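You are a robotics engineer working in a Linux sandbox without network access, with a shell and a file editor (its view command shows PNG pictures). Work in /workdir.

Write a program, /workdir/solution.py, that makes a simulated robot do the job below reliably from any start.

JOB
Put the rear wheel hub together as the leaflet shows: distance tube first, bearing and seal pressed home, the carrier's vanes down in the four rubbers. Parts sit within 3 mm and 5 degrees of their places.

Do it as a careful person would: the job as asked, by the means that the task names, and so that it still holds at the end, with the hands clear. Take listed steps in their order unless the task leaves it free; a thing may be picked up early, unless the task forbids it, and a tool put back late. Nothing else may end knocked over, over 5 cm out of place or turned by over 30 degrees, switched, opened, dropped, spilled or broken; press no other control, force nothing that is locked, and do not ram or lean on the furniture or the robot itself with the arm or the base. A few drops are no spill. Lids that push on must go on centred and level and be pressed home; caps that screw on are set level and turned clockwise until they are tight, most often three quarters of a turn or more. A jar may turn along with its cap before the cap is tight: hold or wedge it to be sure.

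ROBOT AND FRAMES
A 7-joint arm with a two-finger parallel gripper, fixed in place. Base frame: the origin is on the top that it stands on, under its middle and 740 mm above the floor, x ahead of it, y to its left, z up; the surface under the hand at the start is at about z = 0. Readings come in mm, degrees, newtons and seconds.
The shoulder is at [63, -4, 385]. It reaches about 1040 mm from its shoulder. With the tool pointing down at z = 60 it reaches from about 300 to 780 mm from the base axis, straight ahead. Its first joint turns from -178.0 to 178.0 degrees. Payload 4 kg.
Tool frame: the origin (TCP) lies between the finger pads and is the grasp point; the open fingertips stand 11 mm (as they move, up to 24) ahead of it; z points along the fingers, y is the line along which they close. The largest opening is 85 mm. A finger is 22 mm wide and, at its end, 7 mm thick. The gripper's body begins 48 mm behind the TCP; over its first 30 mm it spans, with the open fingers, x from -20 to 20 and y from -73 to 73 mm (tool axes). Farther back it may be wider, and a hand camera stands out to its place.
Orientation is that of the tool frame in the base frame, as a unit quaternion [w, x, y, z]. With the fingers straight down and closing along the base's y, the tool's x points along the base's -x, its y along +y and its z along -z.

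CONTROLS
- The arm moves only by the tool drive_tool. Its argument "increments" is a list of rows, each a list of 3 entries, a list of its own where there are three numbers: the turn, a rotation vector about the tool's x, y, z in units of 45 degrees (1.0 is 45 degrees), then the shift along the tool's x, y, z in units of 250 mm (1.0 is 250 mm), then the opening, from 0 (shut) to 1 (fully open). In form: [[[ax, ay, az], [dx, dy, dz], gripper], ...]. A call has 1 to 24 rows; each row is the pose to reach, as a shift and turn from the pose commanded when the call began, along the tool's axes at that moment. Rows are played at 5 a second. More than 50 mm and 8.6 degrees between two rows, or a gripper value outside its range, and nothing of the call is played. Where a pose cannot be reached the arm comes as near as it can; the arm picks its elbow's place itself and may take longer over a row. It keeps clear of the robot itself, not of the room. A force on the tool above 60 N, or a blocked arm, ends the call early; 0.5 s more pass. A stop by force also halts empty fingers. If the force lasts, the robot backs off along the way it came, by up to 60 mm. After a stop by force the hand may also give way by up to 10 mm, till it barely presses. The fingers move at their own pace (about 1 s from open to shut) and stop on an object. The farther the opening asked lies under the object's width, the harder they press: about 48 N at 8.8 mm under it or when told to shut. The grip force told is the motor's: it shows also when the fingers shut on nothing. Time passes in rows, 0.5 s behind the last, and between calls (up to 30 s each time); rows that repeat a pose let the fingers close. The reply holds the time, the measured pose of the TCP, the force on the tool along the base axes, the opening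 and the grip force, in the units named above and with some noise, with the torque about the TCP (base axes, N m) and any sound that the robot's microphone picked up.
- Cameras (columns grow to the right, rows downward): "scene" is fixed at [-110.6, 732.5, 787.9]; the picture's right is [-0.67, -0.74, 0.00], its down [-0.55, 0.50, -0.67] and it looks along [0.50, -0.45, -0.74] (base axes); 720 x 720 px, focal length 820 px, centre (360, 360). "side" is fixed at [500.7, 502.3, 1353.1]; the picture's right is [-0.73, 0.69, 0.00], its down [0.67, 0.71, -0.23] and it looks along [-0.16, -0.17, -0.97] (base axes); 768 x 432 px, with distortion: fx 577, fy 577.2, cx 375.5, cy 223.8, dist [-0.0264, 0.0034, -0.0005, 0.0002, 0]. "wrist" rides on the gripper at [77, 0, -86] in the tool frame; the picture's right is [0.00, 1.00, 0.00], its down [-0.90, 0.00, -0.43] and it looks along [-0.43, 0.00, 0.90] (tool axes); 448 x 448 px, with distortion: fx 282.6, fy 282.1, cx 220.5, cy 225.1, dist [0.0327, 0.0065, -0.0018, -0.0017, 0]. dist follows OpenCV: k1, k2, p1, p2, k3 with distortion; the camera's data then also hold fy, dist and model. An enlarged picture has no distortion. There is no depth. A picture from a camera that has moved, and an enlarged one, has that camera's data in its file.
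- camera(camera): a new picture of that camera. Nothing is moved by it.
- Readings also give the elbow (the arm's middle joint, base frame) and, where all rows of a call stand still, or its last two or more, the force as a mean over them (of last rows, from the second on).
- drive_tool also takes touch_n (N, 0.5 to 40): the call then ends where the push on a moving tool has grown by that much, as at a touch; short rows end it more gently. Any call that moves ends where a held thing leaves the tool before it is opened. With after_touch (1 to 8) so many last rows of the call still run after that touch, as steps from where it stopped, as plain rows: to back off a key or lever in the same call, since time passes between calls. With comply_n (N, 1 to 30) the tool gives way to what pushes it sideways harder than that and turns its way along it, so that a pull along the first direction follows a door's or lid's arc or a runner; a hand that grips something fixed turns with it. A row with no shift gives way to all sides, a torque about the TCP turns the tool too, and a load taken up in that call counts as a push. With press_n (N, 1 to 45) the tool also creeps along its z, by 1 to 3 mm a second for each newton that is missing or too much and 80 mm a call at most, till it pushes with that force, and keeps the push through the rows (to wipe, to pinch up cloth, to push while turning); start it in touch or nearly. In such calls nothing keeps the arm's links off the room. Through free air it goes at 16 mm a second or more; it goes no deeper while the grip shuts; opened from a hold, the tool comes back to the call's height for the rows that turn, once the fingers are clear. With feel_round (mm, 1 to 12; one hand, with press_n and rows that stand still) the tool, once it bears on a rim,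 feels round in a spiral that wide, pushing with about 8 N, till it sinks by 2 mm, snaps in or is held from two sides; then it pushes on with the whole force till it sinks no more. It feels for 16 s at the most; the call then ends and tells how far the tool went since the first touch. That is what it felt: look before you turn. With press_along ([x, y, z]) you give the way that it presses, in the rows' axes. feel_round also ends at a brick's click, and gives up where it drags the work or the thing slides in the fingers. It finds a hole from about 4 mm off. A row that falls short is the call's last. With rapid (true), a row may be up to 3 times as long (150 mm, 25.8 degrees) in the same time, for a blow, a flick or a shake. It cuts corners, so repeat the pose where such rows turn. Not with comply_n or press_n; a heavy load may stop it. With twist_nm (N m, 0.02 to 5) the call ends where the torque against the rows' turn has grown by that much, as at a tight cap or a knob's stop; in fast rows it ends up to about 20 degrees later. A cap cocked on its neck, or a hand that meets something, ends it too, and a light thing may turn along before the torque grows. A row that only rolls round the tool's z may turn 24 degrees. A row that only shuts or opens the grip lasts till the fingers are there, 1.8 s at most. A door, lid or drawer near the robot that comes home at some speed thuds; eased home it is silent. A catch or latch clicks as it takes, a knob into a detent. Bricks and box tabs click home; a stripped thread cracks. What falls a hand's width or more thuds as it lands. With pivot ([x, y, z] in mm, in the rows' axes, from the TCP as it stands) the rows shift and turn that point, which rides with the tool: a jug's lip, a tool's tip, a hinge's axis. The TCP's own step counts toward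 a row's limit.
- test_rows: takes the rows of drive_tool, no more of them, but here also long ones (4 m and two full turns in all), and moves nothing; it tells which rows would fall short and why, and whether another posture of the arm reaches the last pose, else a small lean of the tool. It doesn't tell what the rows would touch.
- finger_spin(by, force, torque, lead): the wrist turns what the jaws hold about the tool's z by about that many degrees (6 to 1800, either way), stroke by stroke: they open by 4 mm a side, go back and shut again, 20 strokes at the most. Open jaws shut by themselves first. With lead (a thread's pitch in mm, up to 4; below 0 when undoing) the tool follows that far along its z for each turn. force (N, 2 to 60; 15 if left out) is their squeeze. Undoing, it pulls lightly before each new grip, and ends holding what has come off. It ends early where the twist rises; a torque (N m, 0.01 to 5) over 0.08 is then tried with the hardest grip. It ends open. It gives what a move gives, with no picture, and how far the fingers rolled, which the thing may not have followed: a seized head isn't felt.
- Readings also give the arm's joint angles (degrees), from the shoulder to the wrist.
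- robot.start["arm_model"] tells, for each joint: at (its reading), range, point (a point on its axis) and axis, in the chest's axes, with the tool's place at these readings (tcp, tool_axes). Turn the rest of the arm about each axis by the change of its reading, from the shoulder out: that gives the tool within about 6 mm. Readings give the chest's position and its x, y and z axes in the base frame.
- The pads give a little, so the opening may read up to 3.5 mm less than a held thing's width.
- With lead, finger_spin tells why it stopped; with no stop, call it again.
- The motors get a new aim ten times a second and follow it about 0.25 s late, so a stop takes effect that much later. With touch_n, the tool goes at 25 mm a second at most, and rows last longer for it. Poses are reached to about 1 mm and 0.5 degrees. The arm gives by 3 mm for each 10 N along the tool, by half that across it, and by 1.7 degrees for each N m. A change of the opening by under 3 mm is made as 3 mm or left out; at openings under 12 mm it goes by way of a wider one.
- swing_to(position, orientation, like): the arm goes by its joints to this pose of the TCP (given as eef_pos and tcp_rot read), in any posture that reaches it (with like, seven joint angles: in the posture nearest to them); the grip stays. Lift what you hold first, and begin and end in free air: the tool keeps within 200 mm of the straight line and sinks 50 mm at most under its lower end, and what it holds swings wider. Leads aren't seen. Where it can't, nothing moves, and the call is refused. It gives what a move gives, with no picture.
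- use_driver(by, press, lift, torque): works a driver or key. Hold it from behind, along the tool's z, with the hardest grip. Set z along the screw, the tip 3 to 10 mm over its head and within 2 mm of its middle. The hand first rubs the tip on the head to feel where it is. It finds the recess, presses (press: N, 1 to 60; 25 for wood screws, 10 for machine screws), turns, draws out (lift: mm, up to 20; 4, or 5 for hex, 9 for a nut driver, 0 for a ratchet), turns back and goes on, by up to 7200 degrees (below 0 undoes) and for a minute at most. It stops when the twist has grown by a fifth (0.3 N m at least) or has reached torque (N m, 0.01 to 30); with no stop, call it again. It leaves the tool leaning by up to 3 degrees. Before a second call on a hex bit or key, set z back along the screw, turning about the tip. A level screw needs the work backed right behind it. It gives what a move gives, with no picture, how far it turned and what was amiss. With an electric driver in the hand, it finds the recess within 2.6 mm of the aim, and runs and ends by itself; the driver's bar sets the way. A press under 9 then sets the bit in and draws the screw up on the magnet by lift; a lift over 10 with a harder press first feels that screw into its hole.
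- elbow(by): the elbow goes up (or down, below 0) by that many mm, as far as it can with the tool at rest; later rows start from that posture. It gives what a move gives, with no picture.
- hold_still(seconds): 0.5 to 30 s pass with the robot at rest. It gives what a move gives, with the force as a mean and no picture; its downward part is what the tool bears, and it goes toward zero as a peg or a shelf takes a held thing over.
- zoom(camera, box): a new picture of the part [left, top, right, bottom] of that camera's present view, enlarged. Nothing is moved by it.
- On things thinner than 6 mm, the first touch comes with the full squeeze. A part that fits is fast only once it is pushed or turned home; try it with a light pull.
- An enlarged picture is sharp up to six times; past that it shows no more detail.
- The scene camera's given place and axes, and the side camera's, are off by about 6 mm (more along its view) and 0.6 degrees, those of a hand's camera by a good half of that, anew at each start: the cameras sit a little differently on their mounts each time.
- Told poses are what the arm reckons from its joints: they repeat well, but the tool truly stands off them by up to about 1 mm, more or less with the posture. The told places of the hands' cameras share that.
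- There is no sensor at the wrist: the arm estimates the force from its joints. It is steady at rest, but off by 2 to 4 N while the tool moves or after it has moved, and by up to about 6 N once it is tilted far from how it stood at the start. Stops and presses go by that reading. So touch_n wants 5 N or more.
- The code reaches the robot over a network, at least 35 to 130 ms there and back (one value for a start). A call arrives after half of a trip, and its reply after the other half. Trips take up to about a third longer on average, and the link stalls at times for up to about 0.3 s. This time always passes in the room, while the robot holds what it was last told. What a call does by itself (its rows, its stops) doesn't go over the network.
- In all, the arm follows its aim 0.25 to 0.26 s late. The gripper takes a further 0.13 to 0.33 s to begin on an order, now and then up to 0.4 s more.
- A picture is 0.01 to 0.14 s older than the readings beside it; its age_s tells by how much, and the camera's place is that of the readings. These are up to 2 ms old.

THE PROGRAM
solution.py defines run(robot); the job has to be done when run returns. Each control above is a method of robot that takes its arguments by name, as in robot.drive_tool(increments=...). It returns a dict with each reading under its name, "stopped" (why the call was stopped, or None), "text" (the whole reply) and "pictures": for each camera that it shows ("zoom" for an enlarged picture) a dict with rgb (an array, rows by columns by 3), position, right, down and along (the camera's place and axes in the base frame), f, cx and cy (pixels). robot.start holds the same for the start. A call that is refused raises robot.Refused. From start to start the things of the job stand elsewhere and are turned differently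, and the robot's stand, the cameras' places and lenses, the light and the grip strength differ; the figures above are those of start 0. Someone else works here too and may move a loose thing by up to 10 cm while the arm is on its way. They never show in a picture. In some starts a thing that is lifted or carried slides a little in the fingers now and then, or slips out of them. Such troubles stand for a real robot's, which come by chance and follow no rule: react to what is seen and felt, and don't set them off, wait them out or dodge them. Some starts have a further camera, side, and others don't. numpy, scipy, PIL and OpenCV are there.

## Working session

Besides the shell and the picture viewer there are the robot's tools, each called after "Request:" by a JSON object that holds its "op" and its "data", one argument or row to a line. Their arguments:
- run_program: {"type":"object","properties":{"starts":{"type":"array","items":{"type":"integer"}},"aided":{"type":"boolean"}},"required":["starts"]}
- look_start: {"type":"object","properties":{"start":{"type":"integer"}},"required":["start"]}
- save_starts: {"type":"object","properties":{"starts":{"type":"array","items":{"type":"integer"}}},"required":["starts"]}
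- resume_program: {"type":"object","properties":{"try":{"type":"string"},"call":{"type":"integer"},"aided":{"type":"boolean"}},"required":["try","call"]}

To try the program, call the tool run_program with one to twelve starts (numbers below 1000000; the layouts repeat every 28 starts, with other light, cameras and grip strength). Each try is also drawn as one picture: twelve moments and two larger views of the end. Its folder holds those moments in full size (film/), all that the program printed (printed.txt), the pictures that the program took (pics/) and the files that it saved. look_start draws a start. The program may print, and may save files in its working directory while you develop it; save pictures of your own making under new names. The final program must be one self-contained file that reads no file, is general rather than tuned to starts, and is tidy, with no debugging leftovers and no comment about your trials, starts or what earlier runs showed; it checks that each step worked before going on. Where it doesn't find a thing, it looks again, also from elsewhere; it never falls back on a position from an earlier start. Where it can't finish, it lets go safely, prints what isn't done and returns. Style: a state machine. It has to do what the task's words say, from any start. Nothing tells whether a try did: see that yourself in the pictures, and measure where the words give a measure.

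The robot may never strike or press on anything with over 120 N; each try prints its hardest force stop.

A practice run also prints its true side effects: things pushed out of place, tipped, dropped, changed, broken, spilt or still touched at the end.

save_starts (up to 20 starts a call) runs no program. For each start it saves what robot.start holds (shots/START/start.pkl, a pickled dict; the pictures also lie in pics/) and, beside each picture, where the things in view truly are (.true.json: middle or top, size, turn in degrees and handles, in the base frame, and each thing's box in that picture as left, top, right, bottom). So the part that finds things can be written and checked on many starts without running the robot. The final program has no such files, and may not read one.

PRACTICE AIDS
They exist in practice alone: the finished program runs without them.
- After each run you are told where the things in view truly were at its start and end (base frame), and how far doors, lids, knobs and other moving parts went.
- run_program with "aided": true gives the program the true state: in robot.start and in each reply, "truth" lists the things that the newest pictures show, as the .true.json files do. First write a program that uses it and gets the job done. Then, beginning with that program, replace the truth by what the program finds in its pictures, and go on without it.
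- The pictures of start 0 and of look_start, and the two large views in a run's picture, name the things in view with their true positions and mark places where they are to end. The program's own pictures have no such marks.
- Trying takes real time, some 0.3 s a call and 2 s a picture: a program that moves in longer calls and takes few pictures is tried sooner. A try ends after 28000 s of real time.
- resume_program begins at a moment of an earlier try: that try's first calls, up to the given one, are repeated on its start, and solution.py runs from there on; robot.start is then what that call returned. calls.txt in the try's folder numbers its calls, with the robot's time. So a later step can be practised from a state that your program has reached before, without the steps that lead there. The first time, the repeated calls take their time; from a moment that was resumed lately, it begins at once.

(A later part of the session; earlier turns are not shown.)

View /workdir/t/a.png

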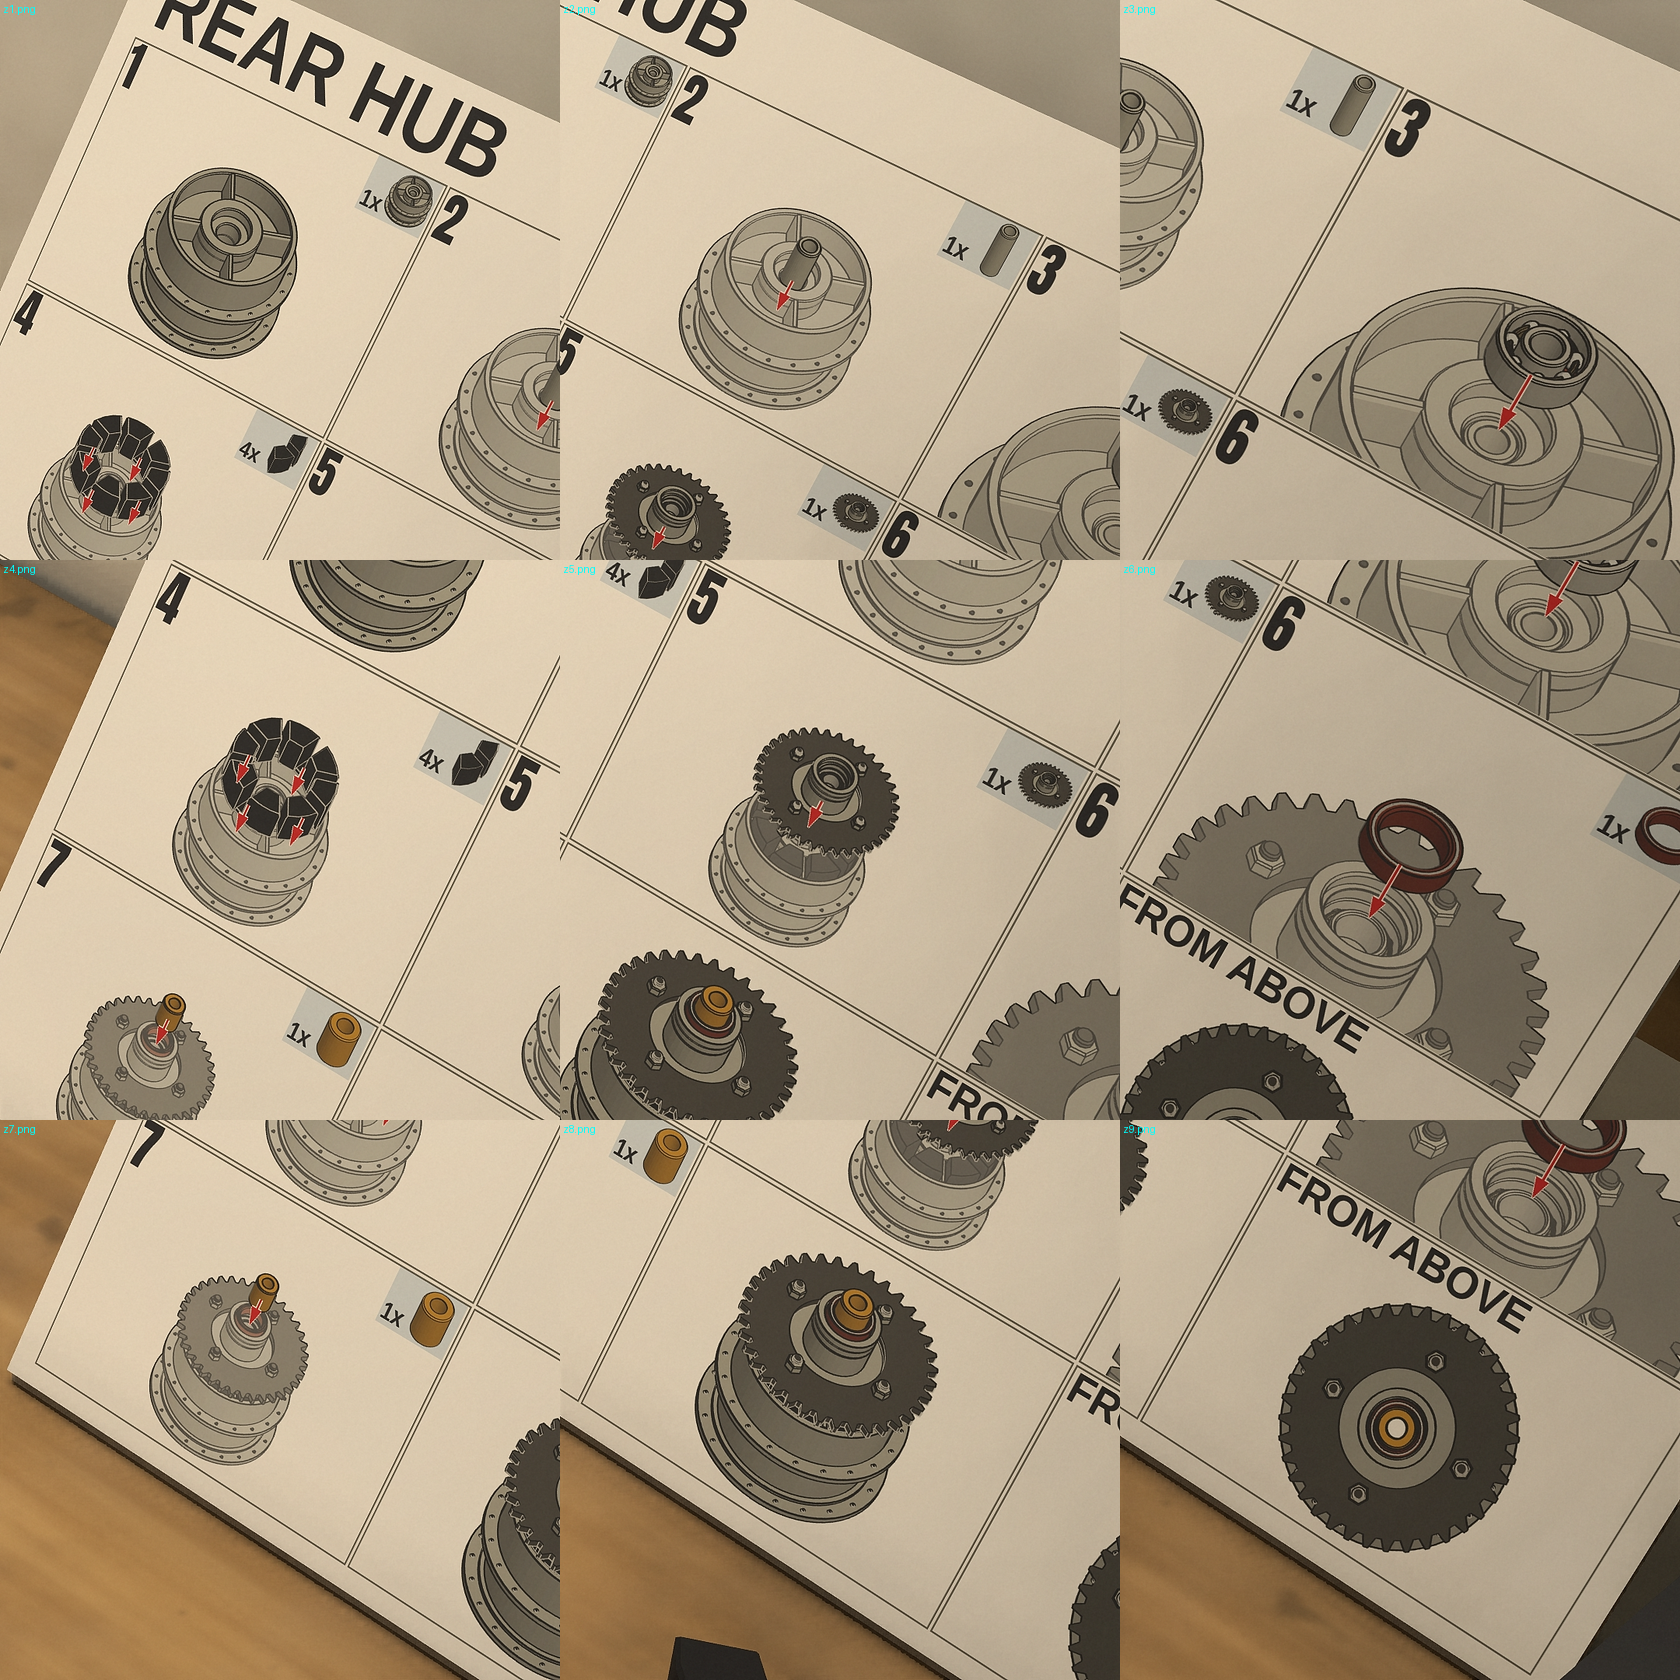

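View /workdir/t/b.png

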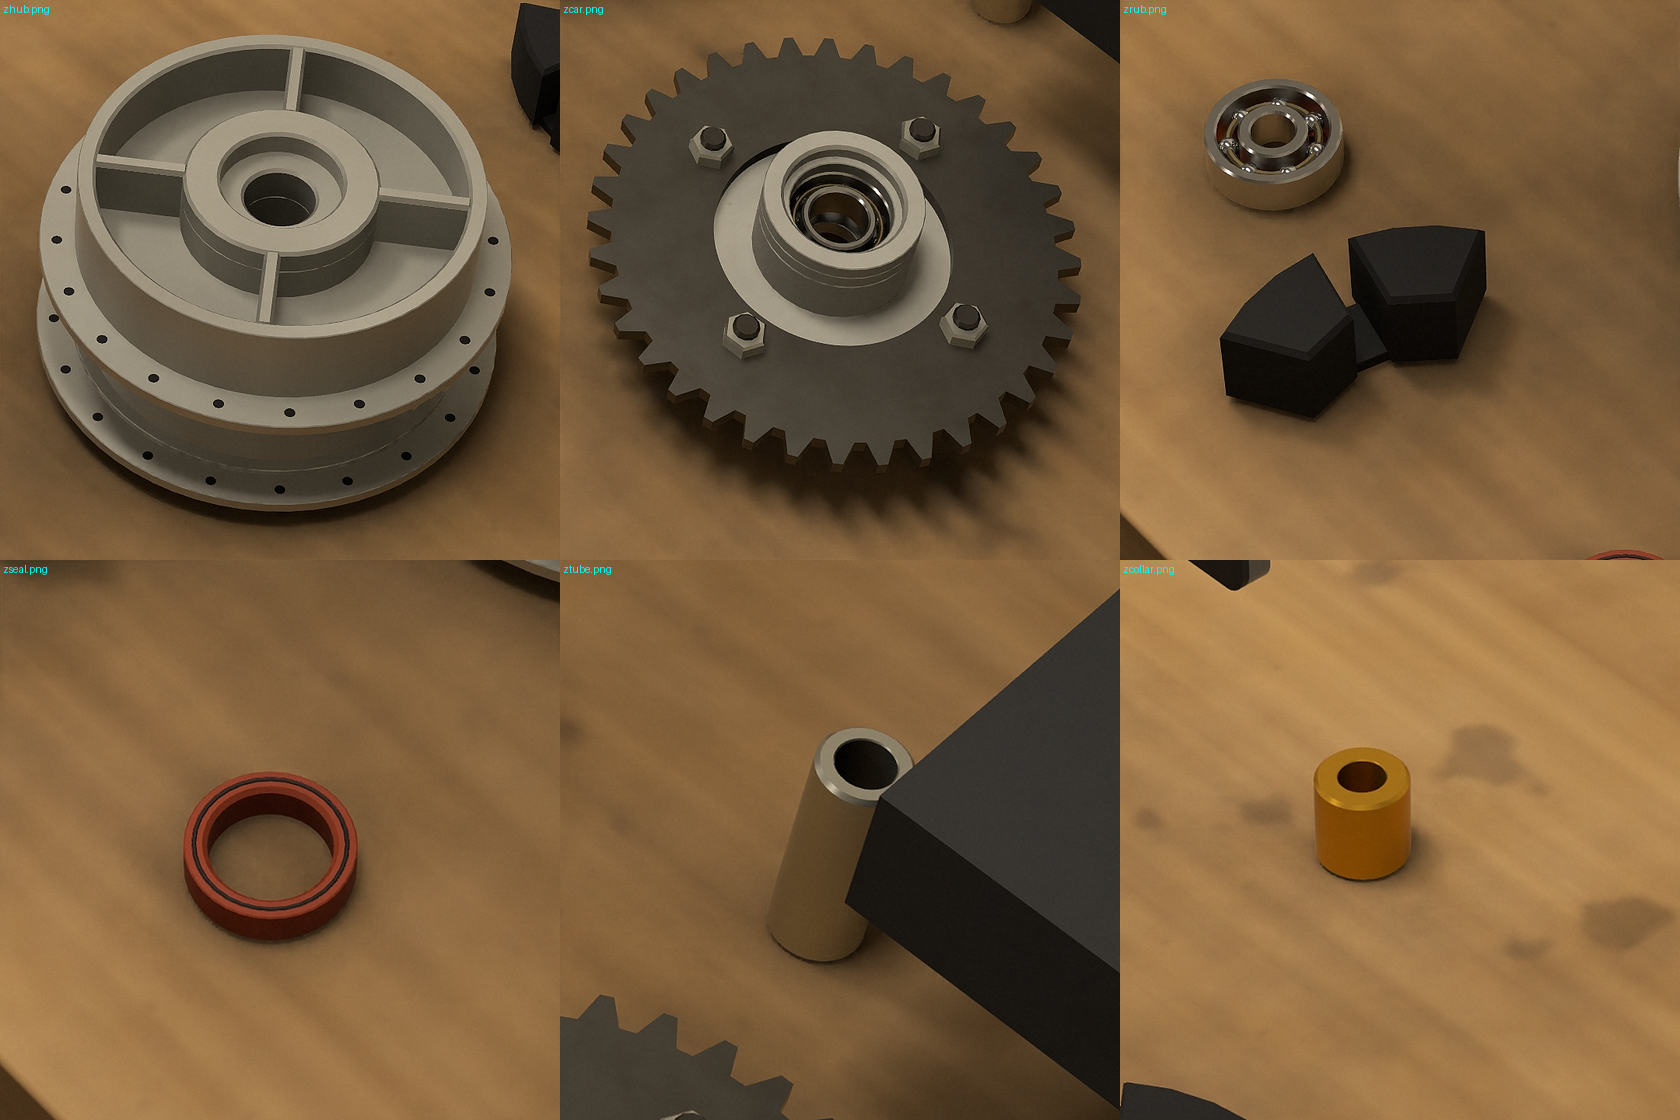

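View /workdir/t/c.png

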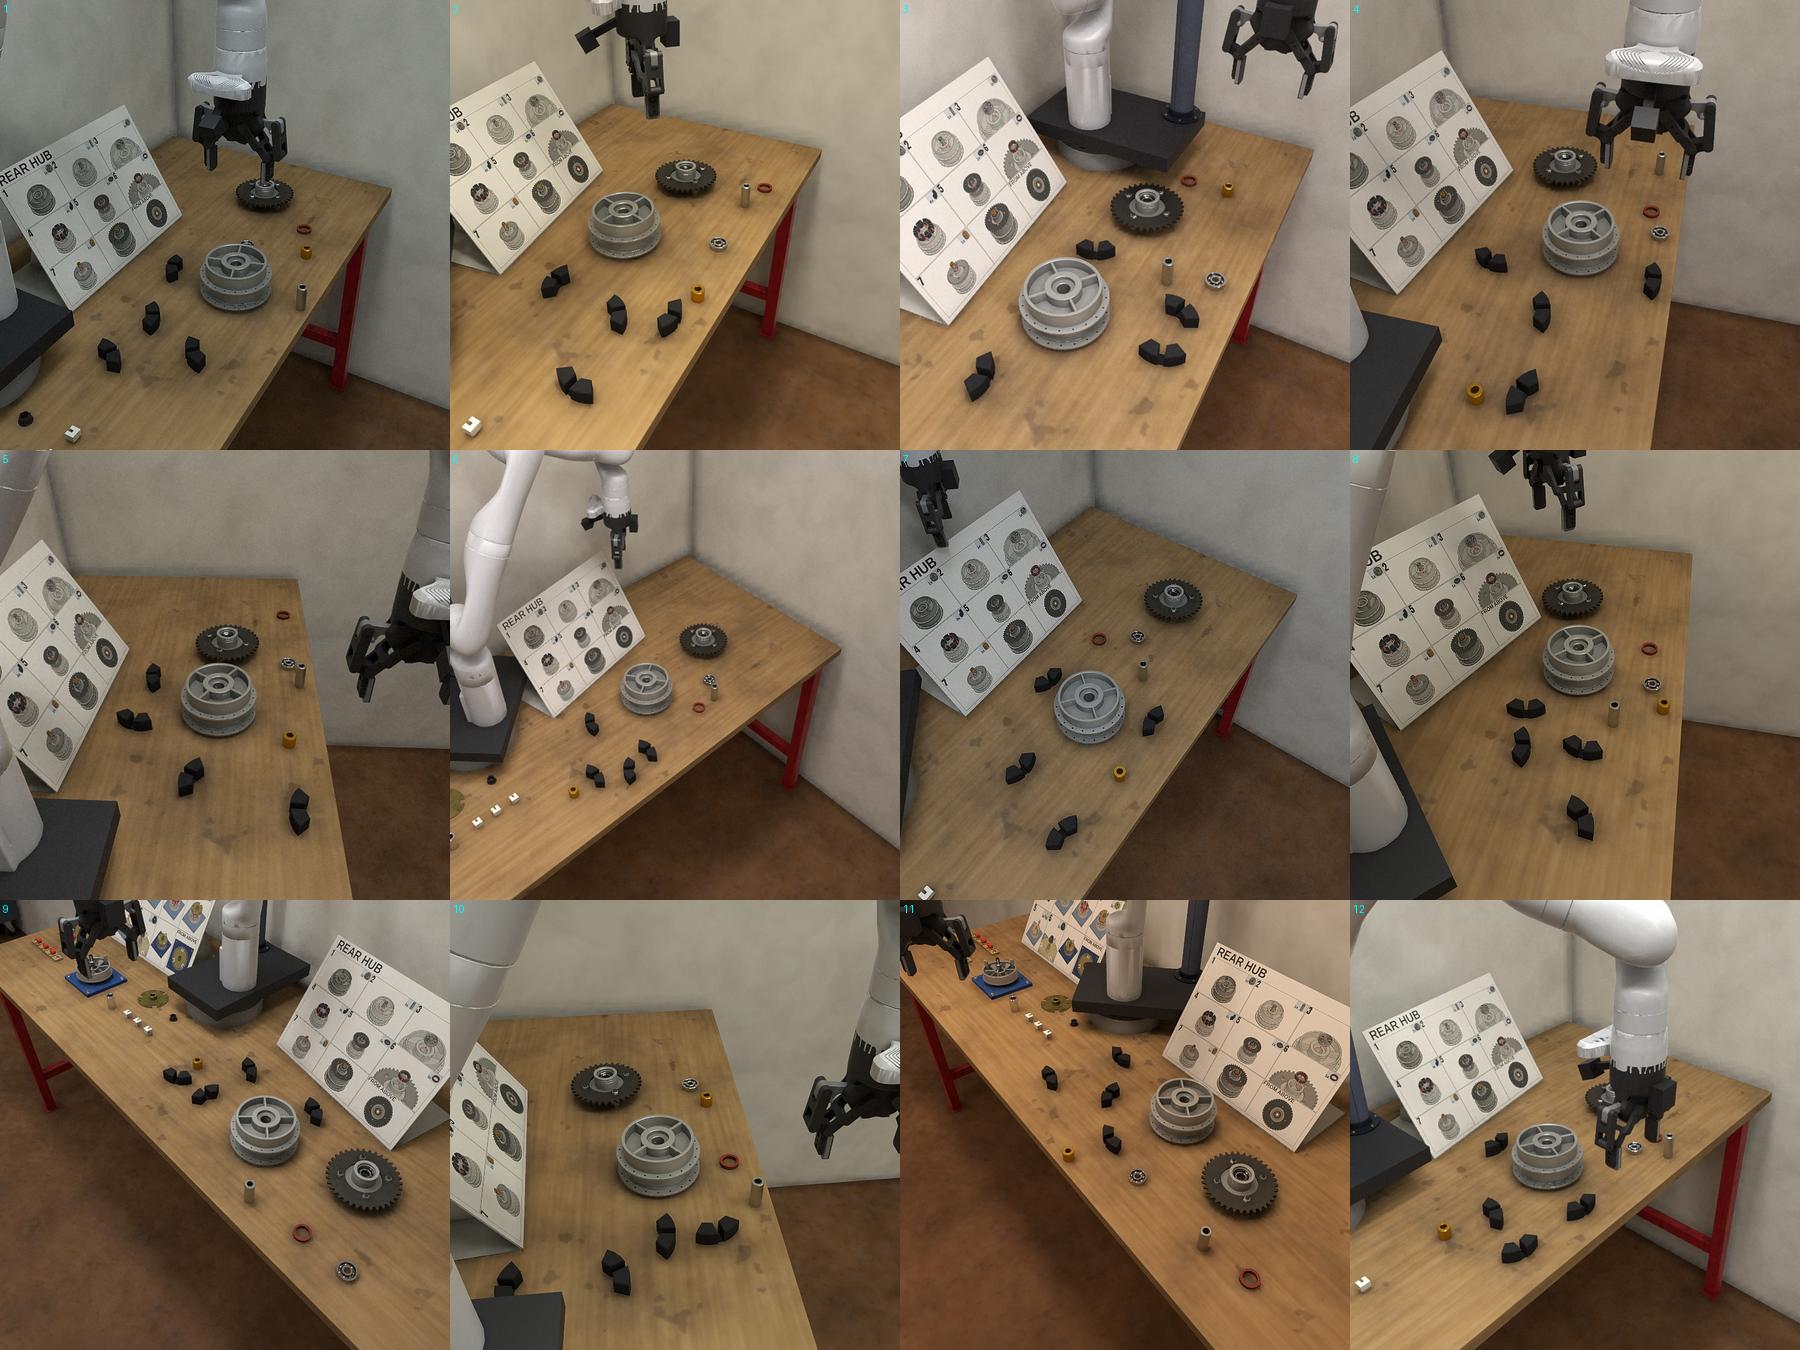

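```bash
cd /workdir; cat > t/ls.py <<'E'
import pickle,json,glob,numpy as np
for s in range(14):
    st=pickle.load(open(f'shots/{s}/start.pkl','rb'))
    th={}
    for f in glob.glob(f'shots/{s}/pics/*.true.json'):
        for t in json.load(open(f))['things']:
            th[(t['name'],tuple(t['centre']))]=t
    print('---',s,st['eef_pos'],st['tcp_rot'],st['joint angles'],st['chest position'],list(st['pictures']))
    for c,p in st['pictures'].items(): print('   ',c,p['rgb'].shape,p['position'],p['along'],p['f'],p.get('dist'))
    for k,t in sorted(th.items()):
        c=t['centre']
        print('   %-22s'%t['name'],c,t['size'],t['yaw'],'r=%.0f az=%.0f'%(np.hypot(c[0],c[1]),np.degrees(np.arctan2(c[1],c[0]))),t['foot_top_z'],{k:v for k,v in t.items() if k not in('name','centre','size','yaw','tilt','foot_top_z','box')})
E
python3 t/ls.py
```

```text
--- 0 [424.2, 353.5, 274.7] [0.0, -0.001, 1.0, -0.001] [39.0, 33.9, -8.2, 85.1, 5.3, 61.4, 131.7] [0.1, -0.0, 384.8] ['scene', 'wrist', 'side']
    scene (720, 720, 3) [-110.6  732.5  787.9] [ 0.4966 -0.448  -0.7434] 819.7 None
    wrist (448, 448, 3) [348.5 354.  360.1] [ 0.4305 -0.0016 -0.9026] 282.6 [ 0.0327  0.0065 -0.0018 -0.0017  0.    ]
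    side (432, 768, 3) [ 500.7  502.3 1353.1] [-0.1555 -0.1652 -0.9739] 577.0 [-0.0264  0.0034 -0.0005  0.0002  0.    ]
   black damper rubber    [294.0, 82.0, 14.0] [31.0, 74.0, 28.0] 77.0 r=305 az=16 [0.0, 28.0] {}
   black damper rubber    [367.0, 379.0, 14.0] [31.0, 74.0, 28.0] -15.0 r=528 az=46 [0.0, 28.0] {}
   black damper rubber    [492.0, 261.0, 14.0] [31.0, 74.0, 28.0] -90.0 r=557 az=28 [0.0, 28.0] {}
   black damper rubber    [549.0, 347.0, 14.0] [31.0, 74.0, 28.0] 28.0 r=649 az=32 [0.0, 28.0] {}
   brown dust seal        [259.0, 386.0, 5.0] [35.0, 35.0, 9.0] -133.0 r=465 az=56 [0.0, 9.0] {}
   gold axle collar       [577.0, 142.0, 13.0] [25.0, 25.0, 25.0] -50.0 r=594 az=14 [0.0, 25.0] {}
   long distance tube     [144.0, 176.0, 28.0] [20.0, 20.0, 55.0] 48.0 r=227 az=51 [0.0, 55.0] {}
   rear wheel hub         [299.0, 231.0, 39.0] [146.0, 146.0, 78.0] -96.0 r=378 az=38 [0.0, 78.0] {}
   sprocket carrier       [112.0, 306.0, 27.0] [145.0, 145.0, 54.0] 6.0 r=326 az=70 [0.0, 54.0] {}
   wheel bearing          [432.0, 354.0, 6.0] [37.0, 37.0, 12.0] 5.0 r=559 az=39 [0.0, 12.0] {}
--- 1 [272.7, -370.1, 368.9] [0.0, 0.0, 1.0, 0.0] [-57.5, 18.1, 3.8, 91.7, -1.2, 70.3, -118.5] [0.0, 0.2, 384.7] ['scene', 'wrist', 'side']
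    scene (720, 720, 3) [-484.3 -759.7  803.1] [ 0.7446  0.4013 -0.5333] 989.1 None
    wrist (448, 448, 3) [ 195.7 -371.3  454.2] [ 4.303e-01 -9.000e-04 -9.028e-01] 282.6 [ 0.0327  0.0065 -0.0018 -0.0017  0.    ]
    side (432, 768, 3) [ 756.7 -664.8 1346.1] [-0.2045  0.3165 -0.9263] 577.0 [-0.0264  0.0034 -0.0005  0.0002  0.    ]
   black damper rubber    [134.0, -192.0, 14.0] [31.0, 74.0, 28.0] -30.0 r=234 az=-55 [0.0, 28.0] {}
   black damper rubber    [209.0, -322.0, 14.0] [31.0, 74.0, 28.0] 136.0 r=384 az=-57 [0.0, 28.0] {}
   black damper rubber    [254.0, -200.0, 14.0] [31.0, 74.0, 28.0] -63.0 r=323 az=-38 [0.0, 28.0] {}
   black damper rubber    [410.0, -149.0, 14.0] [31.0, 74.0, 28.0] 108.0 r=436 az=-20 [0.0, 28.0] {}
   brown dust seal        [705.0, -329.0, 5.0] [35.0, 35.0, 9.0] -29.0 r=778 az=-25 [0.0, 9.0] {}
   gold axle collar       [608.0, -374.0, 13.0] [25.0, 25.0, 25.0] -145.0 r=714 az=-32 [0.0, 25.0] {}
   long distance tube     [435.0, -433.0, 28.0] [20.0, 20.0, 55.0] 104.0 r=614 az=-45 [0.0, 55.0] {}
   rear wheel hub         [422.0, -293.0, 39.0] [146.0, 146.0, 78.0] -27.0 r=514 az=-35 [0.0, 78.0] {}
   sprocket carrier       [785.0, -185.0, 27.0] [145.0, 145.0, 54.0] -19.0 r=807 az=-13 [0.0, 54.0] {}
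   wheel bearing          [572.0, -243.0, 6.0] [37.0, 37.0, 12.0] 91.0 r=621 az=-23 [0.0, 12.0] {}
--- 2 [479.0, 91.1, 326.7] [-0.001, 0.0, 1.0, 0.0] [-25.0, 32.0, -57.6, 94.9, 28.5, 69.3, 140.9] [-0.2, 0.1, 384.9] ['scene', 'wrist', 'side']
    scene (720, 720, 3) [ 312.5 -624.5  618.9] [ 0.2365  0.7727 -0.589 ] 775.4 None
    wrist (448, 448, 3) [400.9  90.6 411.7] [ 4.286e-01  1.000e-04 -9.035e-01] 282.6 [ 0.0327  0.0065 -0.0018 -0.0017  0.    ]
    side (432, 768, 3) [ 744.  -153.1  977.4] [-0.2199  0.2555 -0.9415] 452.1 [-0.0264  0.0034 -0.0005  0.0002  0.    ]
   black damper rubber    [291.0, 61.0, 14.0] [31.0, 74.0, 28.0] 135.0 r=297 az=12 [0.0, 28.0] {}
   black damper rubber    [296.0, -172.0, 14.0] [31.0, 74.0, 28.0] -144.0 r=342 az=-30 [0.0, 28.0] {}
   black damper rubber    [383.0, -52.0, 14.0] [31.0, 74.0, 28.0] -2.0 r=387 az=-8 [0.0, 28.0] {}
   black damper rubber    [467.0, -86.0, 14.0] [31.0, 74.0, 28.0] -42.0 r=475 az=-10 [0.0, 28.0] {}
   brown dust seal        [802.0, 257.0, 5.0] [35.0, 35.0, 9.0] 47.0 r=842 az=18 [0.0, 9.0] {}
   gold axle collar       [529.0, -44.0, 13.0] [25.0, 25.0, 25.0] 54.0 r=531 az=-5 [0.0, 25.0] {}
   leaflet                [242.0, 348.0, 133.0] [420.0, 193.0, 265.0] 53.0 r=424 az=55 [0.0, 265.0] {}
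   long distance tube     [728.0, 206.0, 28.0] [20.0, 20.0, 55.0] 126.0 r=757 az=16 [0.0, 55.0] {}
   rear wheel hub         [443.0, 166.0, 39.0] [146.0, 146.0, 78.0] 165.0 r=473 az=21 [0.0, 78.0] {}
   sprocket carrier       [627.0, 332.0, 27.0] [145.0, 145.0, 54.0] -170.0 r=709 az=28 [0.0, 54.0] {}
   wheel bearing          [618.0, 84.0, 6.0] [37.0, 37.0, 12.0] 108.0 r=624 az=8 [0.0, 12.0] {}
--- 3 [218.8, 404.9, 355.6] [0.0, 0.0, 1.0, 0.0] [64.0, 20.0, -6.1, 91.6, 2.2, 68.4, 109.4] [0.0, 0.0, 384.8] ['scene', 'wrist', 'side']
    scene (720, 720, 3) [928.3 545.6 705.2] [-0.6481 -0.3542 -0.6742] 835.8 None
    wrist (448, 448, 3) [143.1 404.3 440.8] [ 0.4301  0.001  -0.9028] 282.6 [ 0.0327  0.0065 -0.0018 -0.0017  0.    ]
    side (432, 768, 3) [ 285.6  234.5 1020.4] [ 0.0998  0.0126 -0.9949] 468.5 [-0.0264  0.0034 -0.0005  0.0002  0.    ]
   black damper rubber    [335.0, 172.0, 14.0] [31.0, 74.0, 28.0] 24.0 r=377 az=27 [0.0, 28.0] {}
   black damper rubber    [394.0, 370.0, 14.0] [31.0, 74.0, 28.0] 162.0 r=540 az=43 [0.0, 28.0] {}
   black damper rubber    [484.0, 376.0, 14.0] [31.0, 74.0, 28.0] 16.0 r=613 az=38 [0.0, 28.0] {}
   black damper rubber    [645.0, 155.0, 14.0] [31.0, 74.0, 28.0] 104.0 r=663 az=14 [0.0, 28.0] {}
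   brown dust seal        [44.0, 239.0, 5.0] [35.0, 35.0, 9.0] -171.0 r=243 az=80 [0.0, 9.0] {}
   gold axle collar       [45.0, 328.0, 13.0] [25.0, 25.0, 25.0] 167.0 r=331 az=82 [0.0, 25.0] {}
   long distance tube     [335.0, 317.0, 28.0] [20.0, 20.0, 55.0] 41.0 r=461 az=43 [0.0, 55.0] {}
   rear wheel hub         [482.0, 200.0, 39.0] [146.0, 146.0, 78.0] -172.0 r=522 az=23 [0.0, 78.0] {}
   sprocket carrier       [191.0, 208.0, 27.0] [145.0, 145.0, 54.0] -9.0 r=282 az=47 [0.0, 54.0] {}
   wheel bearing          [298.0, 395.0, 6.0] [37.0, 37.0, 12.0] -95.0 r=495 az=53 [0.0, 12.0] {}
--- 4 [246.1, -388.6, 347.5] [0.0, 0.0, 1.0, 0.001] [-61.2, 19.6, 4.7, 93.6, -1.8, 66.8, -113.6] [-0.0, -0.1, 384.7] ['scene', 'wrist', 'side']
    scene (720, 720, 3) [-284.7 -432.5  706.7] [ 0.7282  0.1852 -0.6599] 829.4 None
    wrist (448, 448, 3) [ 168.6 -389.4  432.8] [ 0.4307  0.0013 -0.9024] 282.6 [ 0.0327  0.0065 -0.0018 -0.0017  0.    ]
    side (432, 768, 3) [ 580.5 -216.8 1058.2] [-0.1924 -0.0442 -0.9803] 448.8 [-0.0264  0.0034 -0.0005  0.0002  0.    ]
   black damper rubber    [100.0, -258.0, 14.0] [31.0, 74.0, 28.0] 71.0 r=277 az=-69 [0.0, 28.0] {}
   black damper rubber    [252.0, -243.0, 14.0] [31.0, 74.0, 28.0] -72.0 r=350 az=-44 [0.0, 28.0] {}
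   black damper rubber    [347.0, -117.0, 14.0] [31.0, 74.0, 28.0] 164.0 r=366 az=-19 [0.0, 28.0] {}
   black damper rubber    [369.0, -417.0, 14.0] [31.0, 74.0, 28.0] -85.0 r=557 az=-48 [0.0, 28.0] {}
   brown dust seal        [575.0, -389.0, 5.0] [35.0, 35.0, 9.0] -11.0 r=694 az=-34 [0.0, 9.0] {}
   gold axle collar       [80.0, -192.0, 13.0] [25.0, 25.0, 25.0] -5.0 r=208 az=-67 [0.0, 25.0] {}
   long distance tube     [725.0, -388.0, 28.0] [20.0, 20.0, 55.0] -180.0 r=822 az=-28 [0.0, 55.0] {}
   rear wheel hub         [426.0, -270.0, 39.0] [146.0, 146.0, 78.0] -172.0 r=504 az=-32 [0.0, 78.0] {}
   sprocket carrier       [665.0, -177.0, 27.0] [145.0, 145.0, 54.0] -37.0 r=688 az=-15 [0.0, 54.0] {}
   wheel bearing          [508.0, -415.0, 6.0] [37.0, 37.0, 12.0] 61.0 r=656 az=-39 [0.0, 12.0] {}
--- 5 [154.0, -487.9, 281.5] [0.0, 0.001, 1.0, 0.0] [-72.9, 31.8, 10.0, 87.4, -6.0, 61.4, -95.8] [0.1, -0.2, 384.8] ['scene', 'wrist', 'side']
    scene (720, 720, 3) [-266.1 -299.1  629.2] [ 0.7877  0.0415 -0.6147] 742.5 None
    wrist (448, 448, 3) [  75.7 -487.4  366.2] [ 0.4303 -0.0016 -0.9027] 282.6 [ 0.0327  0.0065 -0.0018 -0.0017  0.    ]
    side (432, 768, 3) [ 266.2 -400.8 1019.5] [ 0.1673  0.1324 -0.977 ] 527.0 [-0.0264  0.0034 -0.0005  0.0002  0.    ]
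   black damper rubber    [179.0, -391.0, 14.0] [31.0, 74.0, 28.0] 86.0 r=430 az=-65 [0.0, 28.0] {}
   black damper rubber    [240.0, -214.0, 14.0] [31.0, 74.0, 28.0] 67.0 r=322 az=-42 [0.0, 28.0] {}
   black damper rubber    [372.0, -92.0, 14.0] [31.0, 74.0, 28.0] 165.0 r=383 az=-14 [0.0, 28.0] {}
   black damper rubber    [505.0, -106.0, 14.0] [31.0, 74.0, 28.0] 98.0 r=516 az=-12 [0.0, 28.0] {}
   brown dust seal        [795.0, -399.0, 5.0] [35.0, 35.0, 9.0] -123.0 r=890 az=-27 [0.0, 9.0] {}
   gold axle collar       [335.0, -386.0, 13.0] [25.0, 25.0, 25.0] -41.0 r=511 az=-49 [0.0, 25.0] {}
   long distance tube     [507.0, -418.0, 28.0] [20.0, 20.0, 55.0] -135.0 r=657 az=-40 [0.0, 55.0] {}
   rear wheel hub         [416.0, -252.0, 39.0] [146.0, 146.0, 78.0] 10.0 r=486 az=-31 [0.0, 78.0] {}
   sprocket carrier       [628.0, -259.0, 27.0] [145.0, 145.0, 54.0] 70.0 r=679 az=-22 [0.0, 54.0] {}
   wheel bearing          [577.0, -398.0, 6.0] [37.0, 37.0, 12.0] 40.0 r=701 az=-35 [0.0, 12.0] {}
--- 6 [372.6, 395.9, 322.6] [0.0, 0.0, 1.0, 0.001] [46.1, 30.7, -8.9, 81.2, 4.8, 68.4, 124.5] [0.0, 0.1, 384.7] ['scene', 'wrist', 'side']
    scene (720, 720, 3) [  572.9 -1051.7  1294.1] [-0.0269  0.7064 -0.7073] 989.1 None
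    wrist (448, 448, 3) [294.9 396.5 408. ] [ 4.313e-01  9.000e-04 -9.022e-01] 282.6 [ 0.0327  0.0065 -0.0018 -0.0017  0.    ]
    side (432, 768, 3) [ 657.5   27.8 1018.7] [-0.1626  0.1125 -0.9803] 442.6 [-0.0264  0.0034 -0.0005  0.0002  0.    ]
   black damper rubber    [310.0, 48.0, 14.0] [31.0, 74.0, 28.0] -157.0 r=314 az=9 [0.0, 28.0] {}
   black damper rubber    [343.0, -124.0, 14.0] [31.0, 74.0, 28.0] 43.0 r=365 az=-20 [0.0, 28.0] {}
   black damper rubber    [427.0, -104.0, 14.0] [31.0, 74.0, 28.0] -172.0 r=439 az=-14 [0.0, 28.0] {}
   black damper rubber    [468.0, -38.0, 14.0] [31.0, 74.0, 28.0] 43.0 r=470 az=-5 [0.0, 28.0] {}
   brown dust seal        [601.0, 128.0, 5.0] [35.0, 35.0, 9.0] 135.0 r=614 az=12 [0.0, 9.0] {}
   gold axle collar       [295.0, -172.0, 13.0] [25.0, 25.0, 25.0] 97.0 r=341 az=-30 [0.0, 25.0] {}
   leaflet                [235.0, 303.0, 133.0] [420.0, 193.0, 265.0] 57.0 r=383 az=52 [0.0, 265.0] {}
   long distance tube     [643.0, 165.0, 28.0] [20.0, 20.0, 55.0] -109.0 r=664 az=14 [0.0, 55.0] {}
   rear wheel hub         [452.0, 167.0, 39.0] [146.0, 146.0, 78.0] 35.0 r=482 az=20 [0.0, 78.0] {}
   sprocket carrier       [612.0, 392.0, 27.0] [145.0, 145.0, 54.0] -42.0 r=727 az=33 [0.0, 54.0] {}
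   wheel bearing          [630.0, 236.0, 6.0] [37.0, 37.0, 12.0] -16.0 r=673 az=21 [0.0, 12.0] {}
--- 7 [224.0, 394.8, 300.5] [0.0, 0.0, 1.0, 0.0] [63.8, 22.4, -4.8, 99.1, 2.2, 58.5, 110.6] [-0.1, -0.2, 384.8] ['scene', 'wrist', 'side']
    scene (720, 720, 3) [ 452.5 -395.8  827.3] [ 0.0946  0.5959 -0.7975] 720.9 None
    wrist (448, 448, 3) [146.4 395.2 386. ] [ 4.311e-01  4.000e-04 -9.023e-01] 282.6 [ 0.0327  0.0065 -0.0018 -0.0017  0.    ]
    side (432, 768, 3) [ 806.9   70.7 1007.8] [-0.3207  0.1363 -0.9373] 411.0 [-0.0264  0.0034 -0.0005  0.0002  0.    ]
   black damper rubber    [311.0, 7.0, 14.0] [31.0, 74.0, 28.0] -49.0 r=311 az=1 [0.0, 28.0] {}
   black damper rubber    [376.0, 211.0, 14.0] [31.0, 74.0, 28.0] -56.0 r=431 az=29 [0.0, 28.0] {}
   black damper rubber    [381.0, -132.0, 14.0] [31.0, 74.0, 28.0] 129.0 r=403 az=-19 [0.0, 28.0] {}
   black damper rubber    [585.0, 70.0, 14.0] [31.0, 74.0, 28.0] 139.0 r=589 az=7 [0.0, 28.0] {}
   brown dust seal        [504.0, 322.0, 5.0] [35.0, 35.0, 9.0] -60.0 r=598 az=33 [0.0, 9.0] {}
   gold axle collar       [499.0, -36.0, 13.0] [25.0, 25.0, 25.0] -25.0 r=500 az=-4 [0.0, 25.0] {}
   leaflet                [265.0, 370.0, 133.0] [420.0, 193.0, 265.0] 48.0 r=455 az=54 [0.0, 265.0] {}
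   long distance tube     [586.0, 192.0, 28.0] [20.0, 20.0, 55.0] 124.0 r=617 az=18 [0.0, 55.0] {}
   rear wheel hub         [460.0, 113.0, 39.0] [146.0, 146.0, 78.0] 144.0 r=474 az=14 [0.0, 78.0] {}
   sprocket carrier       [705.0, 407.0, 27.0] [145.0, 145.0, 54.0] 78.0 r=814 az=30 [0.0, 54.0] {}
   wheel bearing          [596.0, 312.0, 6.0] [37.0, 37.0, 12.0] 32.0 r=673 az=28 [0.0, 12.0] {}
--- 8 [490.8, 220.0, 338.4] [0.0, 0.0, 1.0, 0.0] [6.2, 30.9, -33.7, 83.2, 17.5, 71.2, 138.2] [-0.0, 0.0, 384.7] ['scene', 'wrist', 'side']
    scene (720, 720, 3) [ 123.1 -414.8  682.2] [ 0.3878  0.6011 -0.6988] 754.4 None
    wrist (448, 448, 3) [413.9 218.9 423.4] [ 0.4303  0.001  -0.9026] 282.6 [ 0.0327  0.0065 -0.0018 -0.0017  0.    ]
    side (432, 768, 3) [758.2 -17.8 970.2] [-0.3553  0.1606 -0.9209] 573.9 [-0.0264  0.0034 -0.0005  0.0002  0.    ]
   black damper rubber    [313.0, 60.0, 14.0] [31.0, 74.0, 28.0] -33.0 r=319 az=11 [0.0, 28.0] {}
   black damper rubber    [325.0, -112.0, 14.0] [31.0, 74.0, 28.0] -7.0 r=344 az=-19 [0.0, 28.0] {}
   black damper rubber    [363.0, 135.0, 14.0] [31.0, 74.0, 28.0] -124.0 r=387 az=20 [0.0, 28.0] {}
   black damper rubber    [401.0, -3.0, 14.0] [31.0, 74.0, 28.0] -142.0 r=401 az=-0 [0.0, 28.0] {}
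   brown dust seal        [677.0, 146.0, 5.0] [35.0, 35.0, 9.0] 172.0 r=693 az=12 [0.0, 9.0] {}
   gold axle collar       [585.0, -4.0, 13.0] [25.0, 25.0, 25.0] 84.0 r=585 az=-0 [0.0, 25.0] {}
   leaflet                [306.0, 390.0, 133.0] [420.0, 193.0, 265.0] 21.0 r=496 az=52 [0.0, 265.0] {}
   long distance tube     [486.0, 21.0, 28.0] [20.0, 20.0, 55.0] -31.0 r=486 az=2 [0.0, 55.0] {}
   rear wheel hub         [509.0, 175.0, 39.0] [146.0, 146.0, 78.0] 45.0 r=538 az=19 [0.0, 78.0] {}
   sprocket carrier       [626.0, 379.0, 27.0] [145.0, 145.0, 54.0] -69.0 r=732 az=31 [0.0, 54.0] {}
   wheel bearing          [608.0, 56.0, 6.0] [37.0, 37.0, 12.0] 32.0 r=611 az=5 [0.0, 12.0] {}
--- 9 [182.2, -422.1, 360.9] [0.0, -0.001, 1.0, 0.0] [-70.9, 20.1, 4.4, 90.4, -1.6, 69.6, -104.4] [0.0, 0.2, 384.8] ['scene', 'wrist', 'side']
    scene (720, 720, 3) [ 886.6 -761.7  773.7] [-0.5085  0.4381 -0.7413] 750.3 None
    wrist (448, 448, 3) [ 105.2 -421.1  445.6] [ 4.311e-01  7.000e-04 -9.023e-01] 282.6 [ 0.0327  0.0065 -0.0018 -0.0017  0.    ]
    side (432, 768, 3) [ 617.7 -649.4 1340.8] [-0.1877  0.2448 -0.9512] 577.0 [-0.0264  0.0034 -0.0005  0.0002  0.    ]
   black damper rubber    [174.0, -299.0, 14.0] [31.0, 74.0, 28.0] -57.0 r=346 az=-60 [0.0, 28.0] {}
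   black damper rubber    [265.0, -285.0, 14.0] [31.0, 74.0, 28.0] 171.0 r=389 az=-47 [0.0, 28.0] {}
   black damper rubber    [269.0, -149.0, 14.0] [31.0, 74.0, 28.0] 63.0 r=308 az=-29 [0.0, 28.0] {}
   black damper rubber    [468.0, -135.0, 14.0] [31.0, 74.0, 28.0] 63.0 r=487 az=-16 [0.0, 28.0] {}
   brown dust seal        [657.0, -375.0, 5.0] [35.0, 35.0, 9.0] -116.0 r=756 az=-30 [0.0, 9.0] {}
   gold axle collar       [165.0, -230.0, 13.0] [25.0, 25.0, 25.0] 68.0 r=283 az=-54 [0.0, 25.0] {}
   long distance tube     [538.0, -399.0, 28.0] [20.0, 20.0, 55.0] 141.0 r=670 az=-37 [0.0, 55.0] {}
   rear wheel hub         [448.0, -272.0, 39.0] [146.0, 146.0, 78.0] 4.0 r=524 az=-31 [0.0, 78.0] {}
   sprocket carrier       [660.0, -207.0, 27.0] [145.0, 145.0, 54.0] 132.0 r=692 az=-17 [0.0, 54.0] {}
   wheel bearing          [759.0, -372.0, 6.0] [37.0, 37.0, 12.0] -20.0 r=845 az=-26 [0.0, 12.0] {}
   white guide shoe       [-30.0, -246.0, 9.0] [16.0, 18.0, 18.0] 90.0 r=248 az=-97 [0.0, 18.0] {}
--- 10 [172.9, -496.6, 265.7] [0.0, 0.0, 1.0, 0.0] [-77.3, 34.3, 0.1, 85.7, -0.1, 60.0, -102.6] [-0.1, -0.0, 384.7] ['scene', 'wrist', 'side']
    scene (720, 720, 3) [-282.6 -237.4  693. ] [ 0.7686 -0.0758 -0.6352] 874.0 None
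    wrist (448, 448, 3) [  97.  -497.6  350.8] [ 4.310e-01 -4.000e-04 -9.024e-01] 282.6 [ 0.0327  0.0065 -0.0018 -0.0017  0.    ]
    side (432, 768, 3) [ 373.6 -546.5 1054.3] [ 0.0726  0.2446 -0.9669] 466.9 [-0.0264  0.0034 -0.0005  0.0002  0.    ]
   black damper rubber    [194.0, -37.0, 14.0] [31.0, 74.0, 28.0] 83.0 r=197 az=-11 [0.0, 28.0] {}
   black damper rubber    [205.0, -193.0, 14.0] [31.0, 74.0, 28.0] -66.0 r=282 az=-43 [0.0, 28.0] {}
   black damper rubber    [265.0, -270.0, 14.0] [31.0, 74.0, 28.0] -95.0 r=378 az=-46 [0.0, 28.0] {}
   black damper rubber    [266.0, -350.0, 14.0] [31.0, 74.0, 28.0] -165.0 r=440 az=-53 [0.0, 28.0] {}
   brown dust seal        [429.0, -398.0, 5.0] [35.0, 35.0, 9.0] 17.0 r=585 az=-43 [0.0, 9.0] {}
   gold axle collar       [608.0, -381.0, 13.0] [25.0, 25.0, 25.0] 89.0 r=718 az=-32 [0.0, 25.0] {}
   long distance tube     [328.0, -425.0, 28.0] [20.0, 20.0, 55.0] -81.0 r=537 az=-52 [0.0, 55.0] {}
   rear wheel hub         [427.0, -270.0, 39.0] [146.0, 146.0, 78.0] 175.0 r=505 az=-32 [0.0, 78.0] {}
   sprocket carrier       [667.0, -178.0, 27.0] [145.0, 145.0, 54.0] -67.0 r=690 az=-15 [0.0, 54.0] {}
   wheel bearing          [671.0, -355.0, 6.0] [37.0, 37.0, 12.0] -54.0 r=759 az=-28 [0.0, 12.0] {}
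   white guide shoe       [-30.0, -246.0, 9.0] [16.0, 18.0, 18.0] 90.0 r=248 az=-97 [0.0, 18.0] {}
--- 11 [471.6, -270.2, 360.2] [0.0, 0.0, 1.0, 0.0] [-18.6, 27.7, 23.8, 80.3, -11.2, 74.2, -137.1] [0.2, 0.1, 384.8] ['scene', 'wrist', 'side']
    scene (720, 720, 3) [1163.5  137.6  762.1] [-0.6777 -0.0954 -0.7291] 742.4 None
    wrist (448, 448, 3) [ 394.2 -270.9  445. ] [ 4.309e-01 -2.000e-04 -9.024e-01] 282.6 [ 0.0327  0.0065 -0.0018 -0.0017  0.    ]
    side (432, 768, 3) [ 559.8 -194.7  991.4] [-0.0578  0.3356 -0.9402] 547.3 [-0.0264  0.0034 -0.0005  0.0002  0.    ]
   black damper rubber    [225.0, 15.0, 14.0] [31.0, 74.0, 28.0] -45.0 r=225 az=4 [0.0, 28.0] {}
   black damper rubber    [331.0, -144.0, 14.0] [31.0, 74.0, 28.0] 121.0 r=361 az=-24 [0.0, 28.0] {}
   black damper rubber    [370.0, 9.0, 14.0] [31.0, 74.0, 28.0] -110.0 r=370 az=1 [0.0, 28.0] {}
   black damper rubber    [507.0, 33.0, 14.0] [31.0, 74.0, 28.0] -58.0 r=508 az=4 [0.0, 28.0] {}
   brown dust seal        [778.0, 315.0, 5.0] [35.0, 35.0, 9.0] 66.0 r=839 az=22 [0.0, 9.0] {}
   gold axle collar       [559.0, -48.0, 13.0] [25.0, 25.0, 25.0] -82.0 r=561 az=-5 [0.0, 25.0] {}
   long distance tube     [726.0, 233.0, 28.0] [20.0, 20.0, 55.0] -128.0 r=762 az=18 [0.0, 55.0] {}
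   rear wheel hub         [418.0, 180.0, 39.0] [146.0, 146.0, 78.0] 146.0 r=455 az=23 [0.0, 78.0] {}
   sprocket carrier       [590.0, 299.0, 27.0] [145.0, 145.0, 54.0] 104.0 r=661 az=27 [0.0, 54.0] {}
   wheel bearing          [593.0, 101.0, 6.0] [37.0, 37.0, 12.0] 151.0 r=602 az=10 [0.0, 12.0] {}
--- 12 [557.9, 271.9, 268.8] [0.001, 0.001, 1.0, 0.0] [17.1, 43.5, -22.4, 71.1, 16.4, 68.4, 140.1] [0.0, 0.1, 384.8] ['scene', 'wrist', 'side']
    scene (720, 720, 3) [ 981.1 -338.   773.3] [-0.5533  0.6376 -0.536 ] 989.1 None
    wrist (448, 448, 3) [481.5 272.9 353.7] [ 4.322e-01  1.000e-04 -9.018e-01] 282.6 [ 0.0327  0.0065 -0.0018 -0.0017  0.    ]
    side (432, 768, 3) [ 407.9  502.2 1027.7] [-0.1361 -0.0605 -0.9889] 514.1 [-0.0264  0.0034 -0.0005  0.0002  0.    ]
   black damper rubber    [114.0, 387.0, 14.0] [31.0, 74.0, 28.0] 6.0 r=403 az=74 [0.0, 28.0] {}
   black damper rubber    [280.0, 228.0, 14.0] [31.0, 74.0, 28.0] 67.0 r=361 az=39 [0.0, 28.0] {}
   black damper rubber    [383.0, 194.0, 14.0] [31.0, 74.0, 28.0] -13.0 r=429 az=27 [0.0, 28.0] {}
   black damper rubber    [391.0, 349.0, 14.0] [31.0, 74.0, 28.0] -7.0 r=524 az=42 [0.0, 28.0] {}
   brown dust seal        [351.0, 648.0, 5.0] [35.0, 35.0, 9.0] 179.0 r=737 az=62 [0.0, 9.0] {}
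   gold axle collar       [247.0, 137.0, 13.0] [25.0, 25.0, 25.0] 37.0 r=282 az=29 [0.0, 25.0] {}
   long distance tube     [412.0, 611.0, 28.0] [20.0, 20.0, 55.0] -58.0 r=737 az=56 [0.0, 55.0] {}
   rear wheel hub         [251.0, 407.0, 39.0] [146.0, 146.0, 78.0] 19.0 r=478 az=58 [0.0, 78.0] {}
   sprocket carrier       [199.0, 700.0, 27.0] [145.0, 145.0, 54.0] -105.0 r=728 az=74 [0.0, 54.0] {}
   wheel bearing          [345.0, 582.0, 6.0] [37.0, 37.0, 12.0] -178.0 r=677 az=59 [0.0, 12.0] {}
--- 13 [233.7, -456.6, 314.9] [0.0, 0.0, 1.0, 0.0] [-68.0, 28.7, 2.1, 85.6, -1.1, 65.7, -109.8] [-0.0, 0.1, 384.7] ['scene', 'wrist', 'side']
    scene (720, 720, 3) [ 898.  -491.3  853.5] [-0.5301  0.2186 -0.8193] 745.3 None
    wrist (448, 448, 3) [ 155.7 -457.1  399.9] [ 0.429  -0.0023 -0.9033] 282.6 [ 0.0327  0.0065 -0.0018 -0.0017  0.    ]
    side (432, 768, 3) [ 487.7 -678.5 1319. ] [-0.0951  0.3152 -0.9442] 577.0 [-0.0264  0.0034 -0.0005  0.0002  0.    ]
   black damper rubber    [112.0, -227.0, 14.0] [31.0, 74.0, 28.0] -125.0 r=253 az=-64 [0.0, 28.0] {}
   black damper rubber    [209.0, -256.0, 14.0] [31.0, 74.0, 28.0] 77.0 r=330 az=-51 [0.0, 28.0] {}
   black damper rubber    [290.0, -116.0, 14.0] [31.0, 74.0, 28.0] -106.0 r=312 az=-22 [0.0, 28.0] {}
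   black damper rubber    [297.0, -286.0, 14.0] [31.0, 74.0, 28.0] 7.0 r=412 az=-44 [0.0, 28.0] {}
   brown dust seal        [514.0, -412.0, 5.0] [35.0, 35.0, 9.0] 180.0 r=659 az=-39 [0.0, 9.0] {}
   gold axle collar       [191.0, -124.0, 13.0] [25.0, 25.0, 25.0] 108.0 r=228 az=-33 [0.0, 25.0] {}
   long distance tube     [676.0, -399.0, 28.0] [20.0, 20.0, 55.0] 28.0 r=785 az=-31 [0.0, 55.0] {}
   rear wheel hub         [456.0, -236.0, 39.0] [146.0, 146.0, 78.0] 156.0 r=513 az=-27 [0.0, 78.0] {}
   sprocket carrier       [670.0, -229.0, 27.0] [145.0, 145.0, 54.0] 166.0 r=708 az=-19 [0.0, 54.0] {}
   wheel bearing          [342.0, -383.0, 6.0] [37.0, 37.0, 12.0] -139.0 r=513 az=-48 [0.0, 12.0] {}
```

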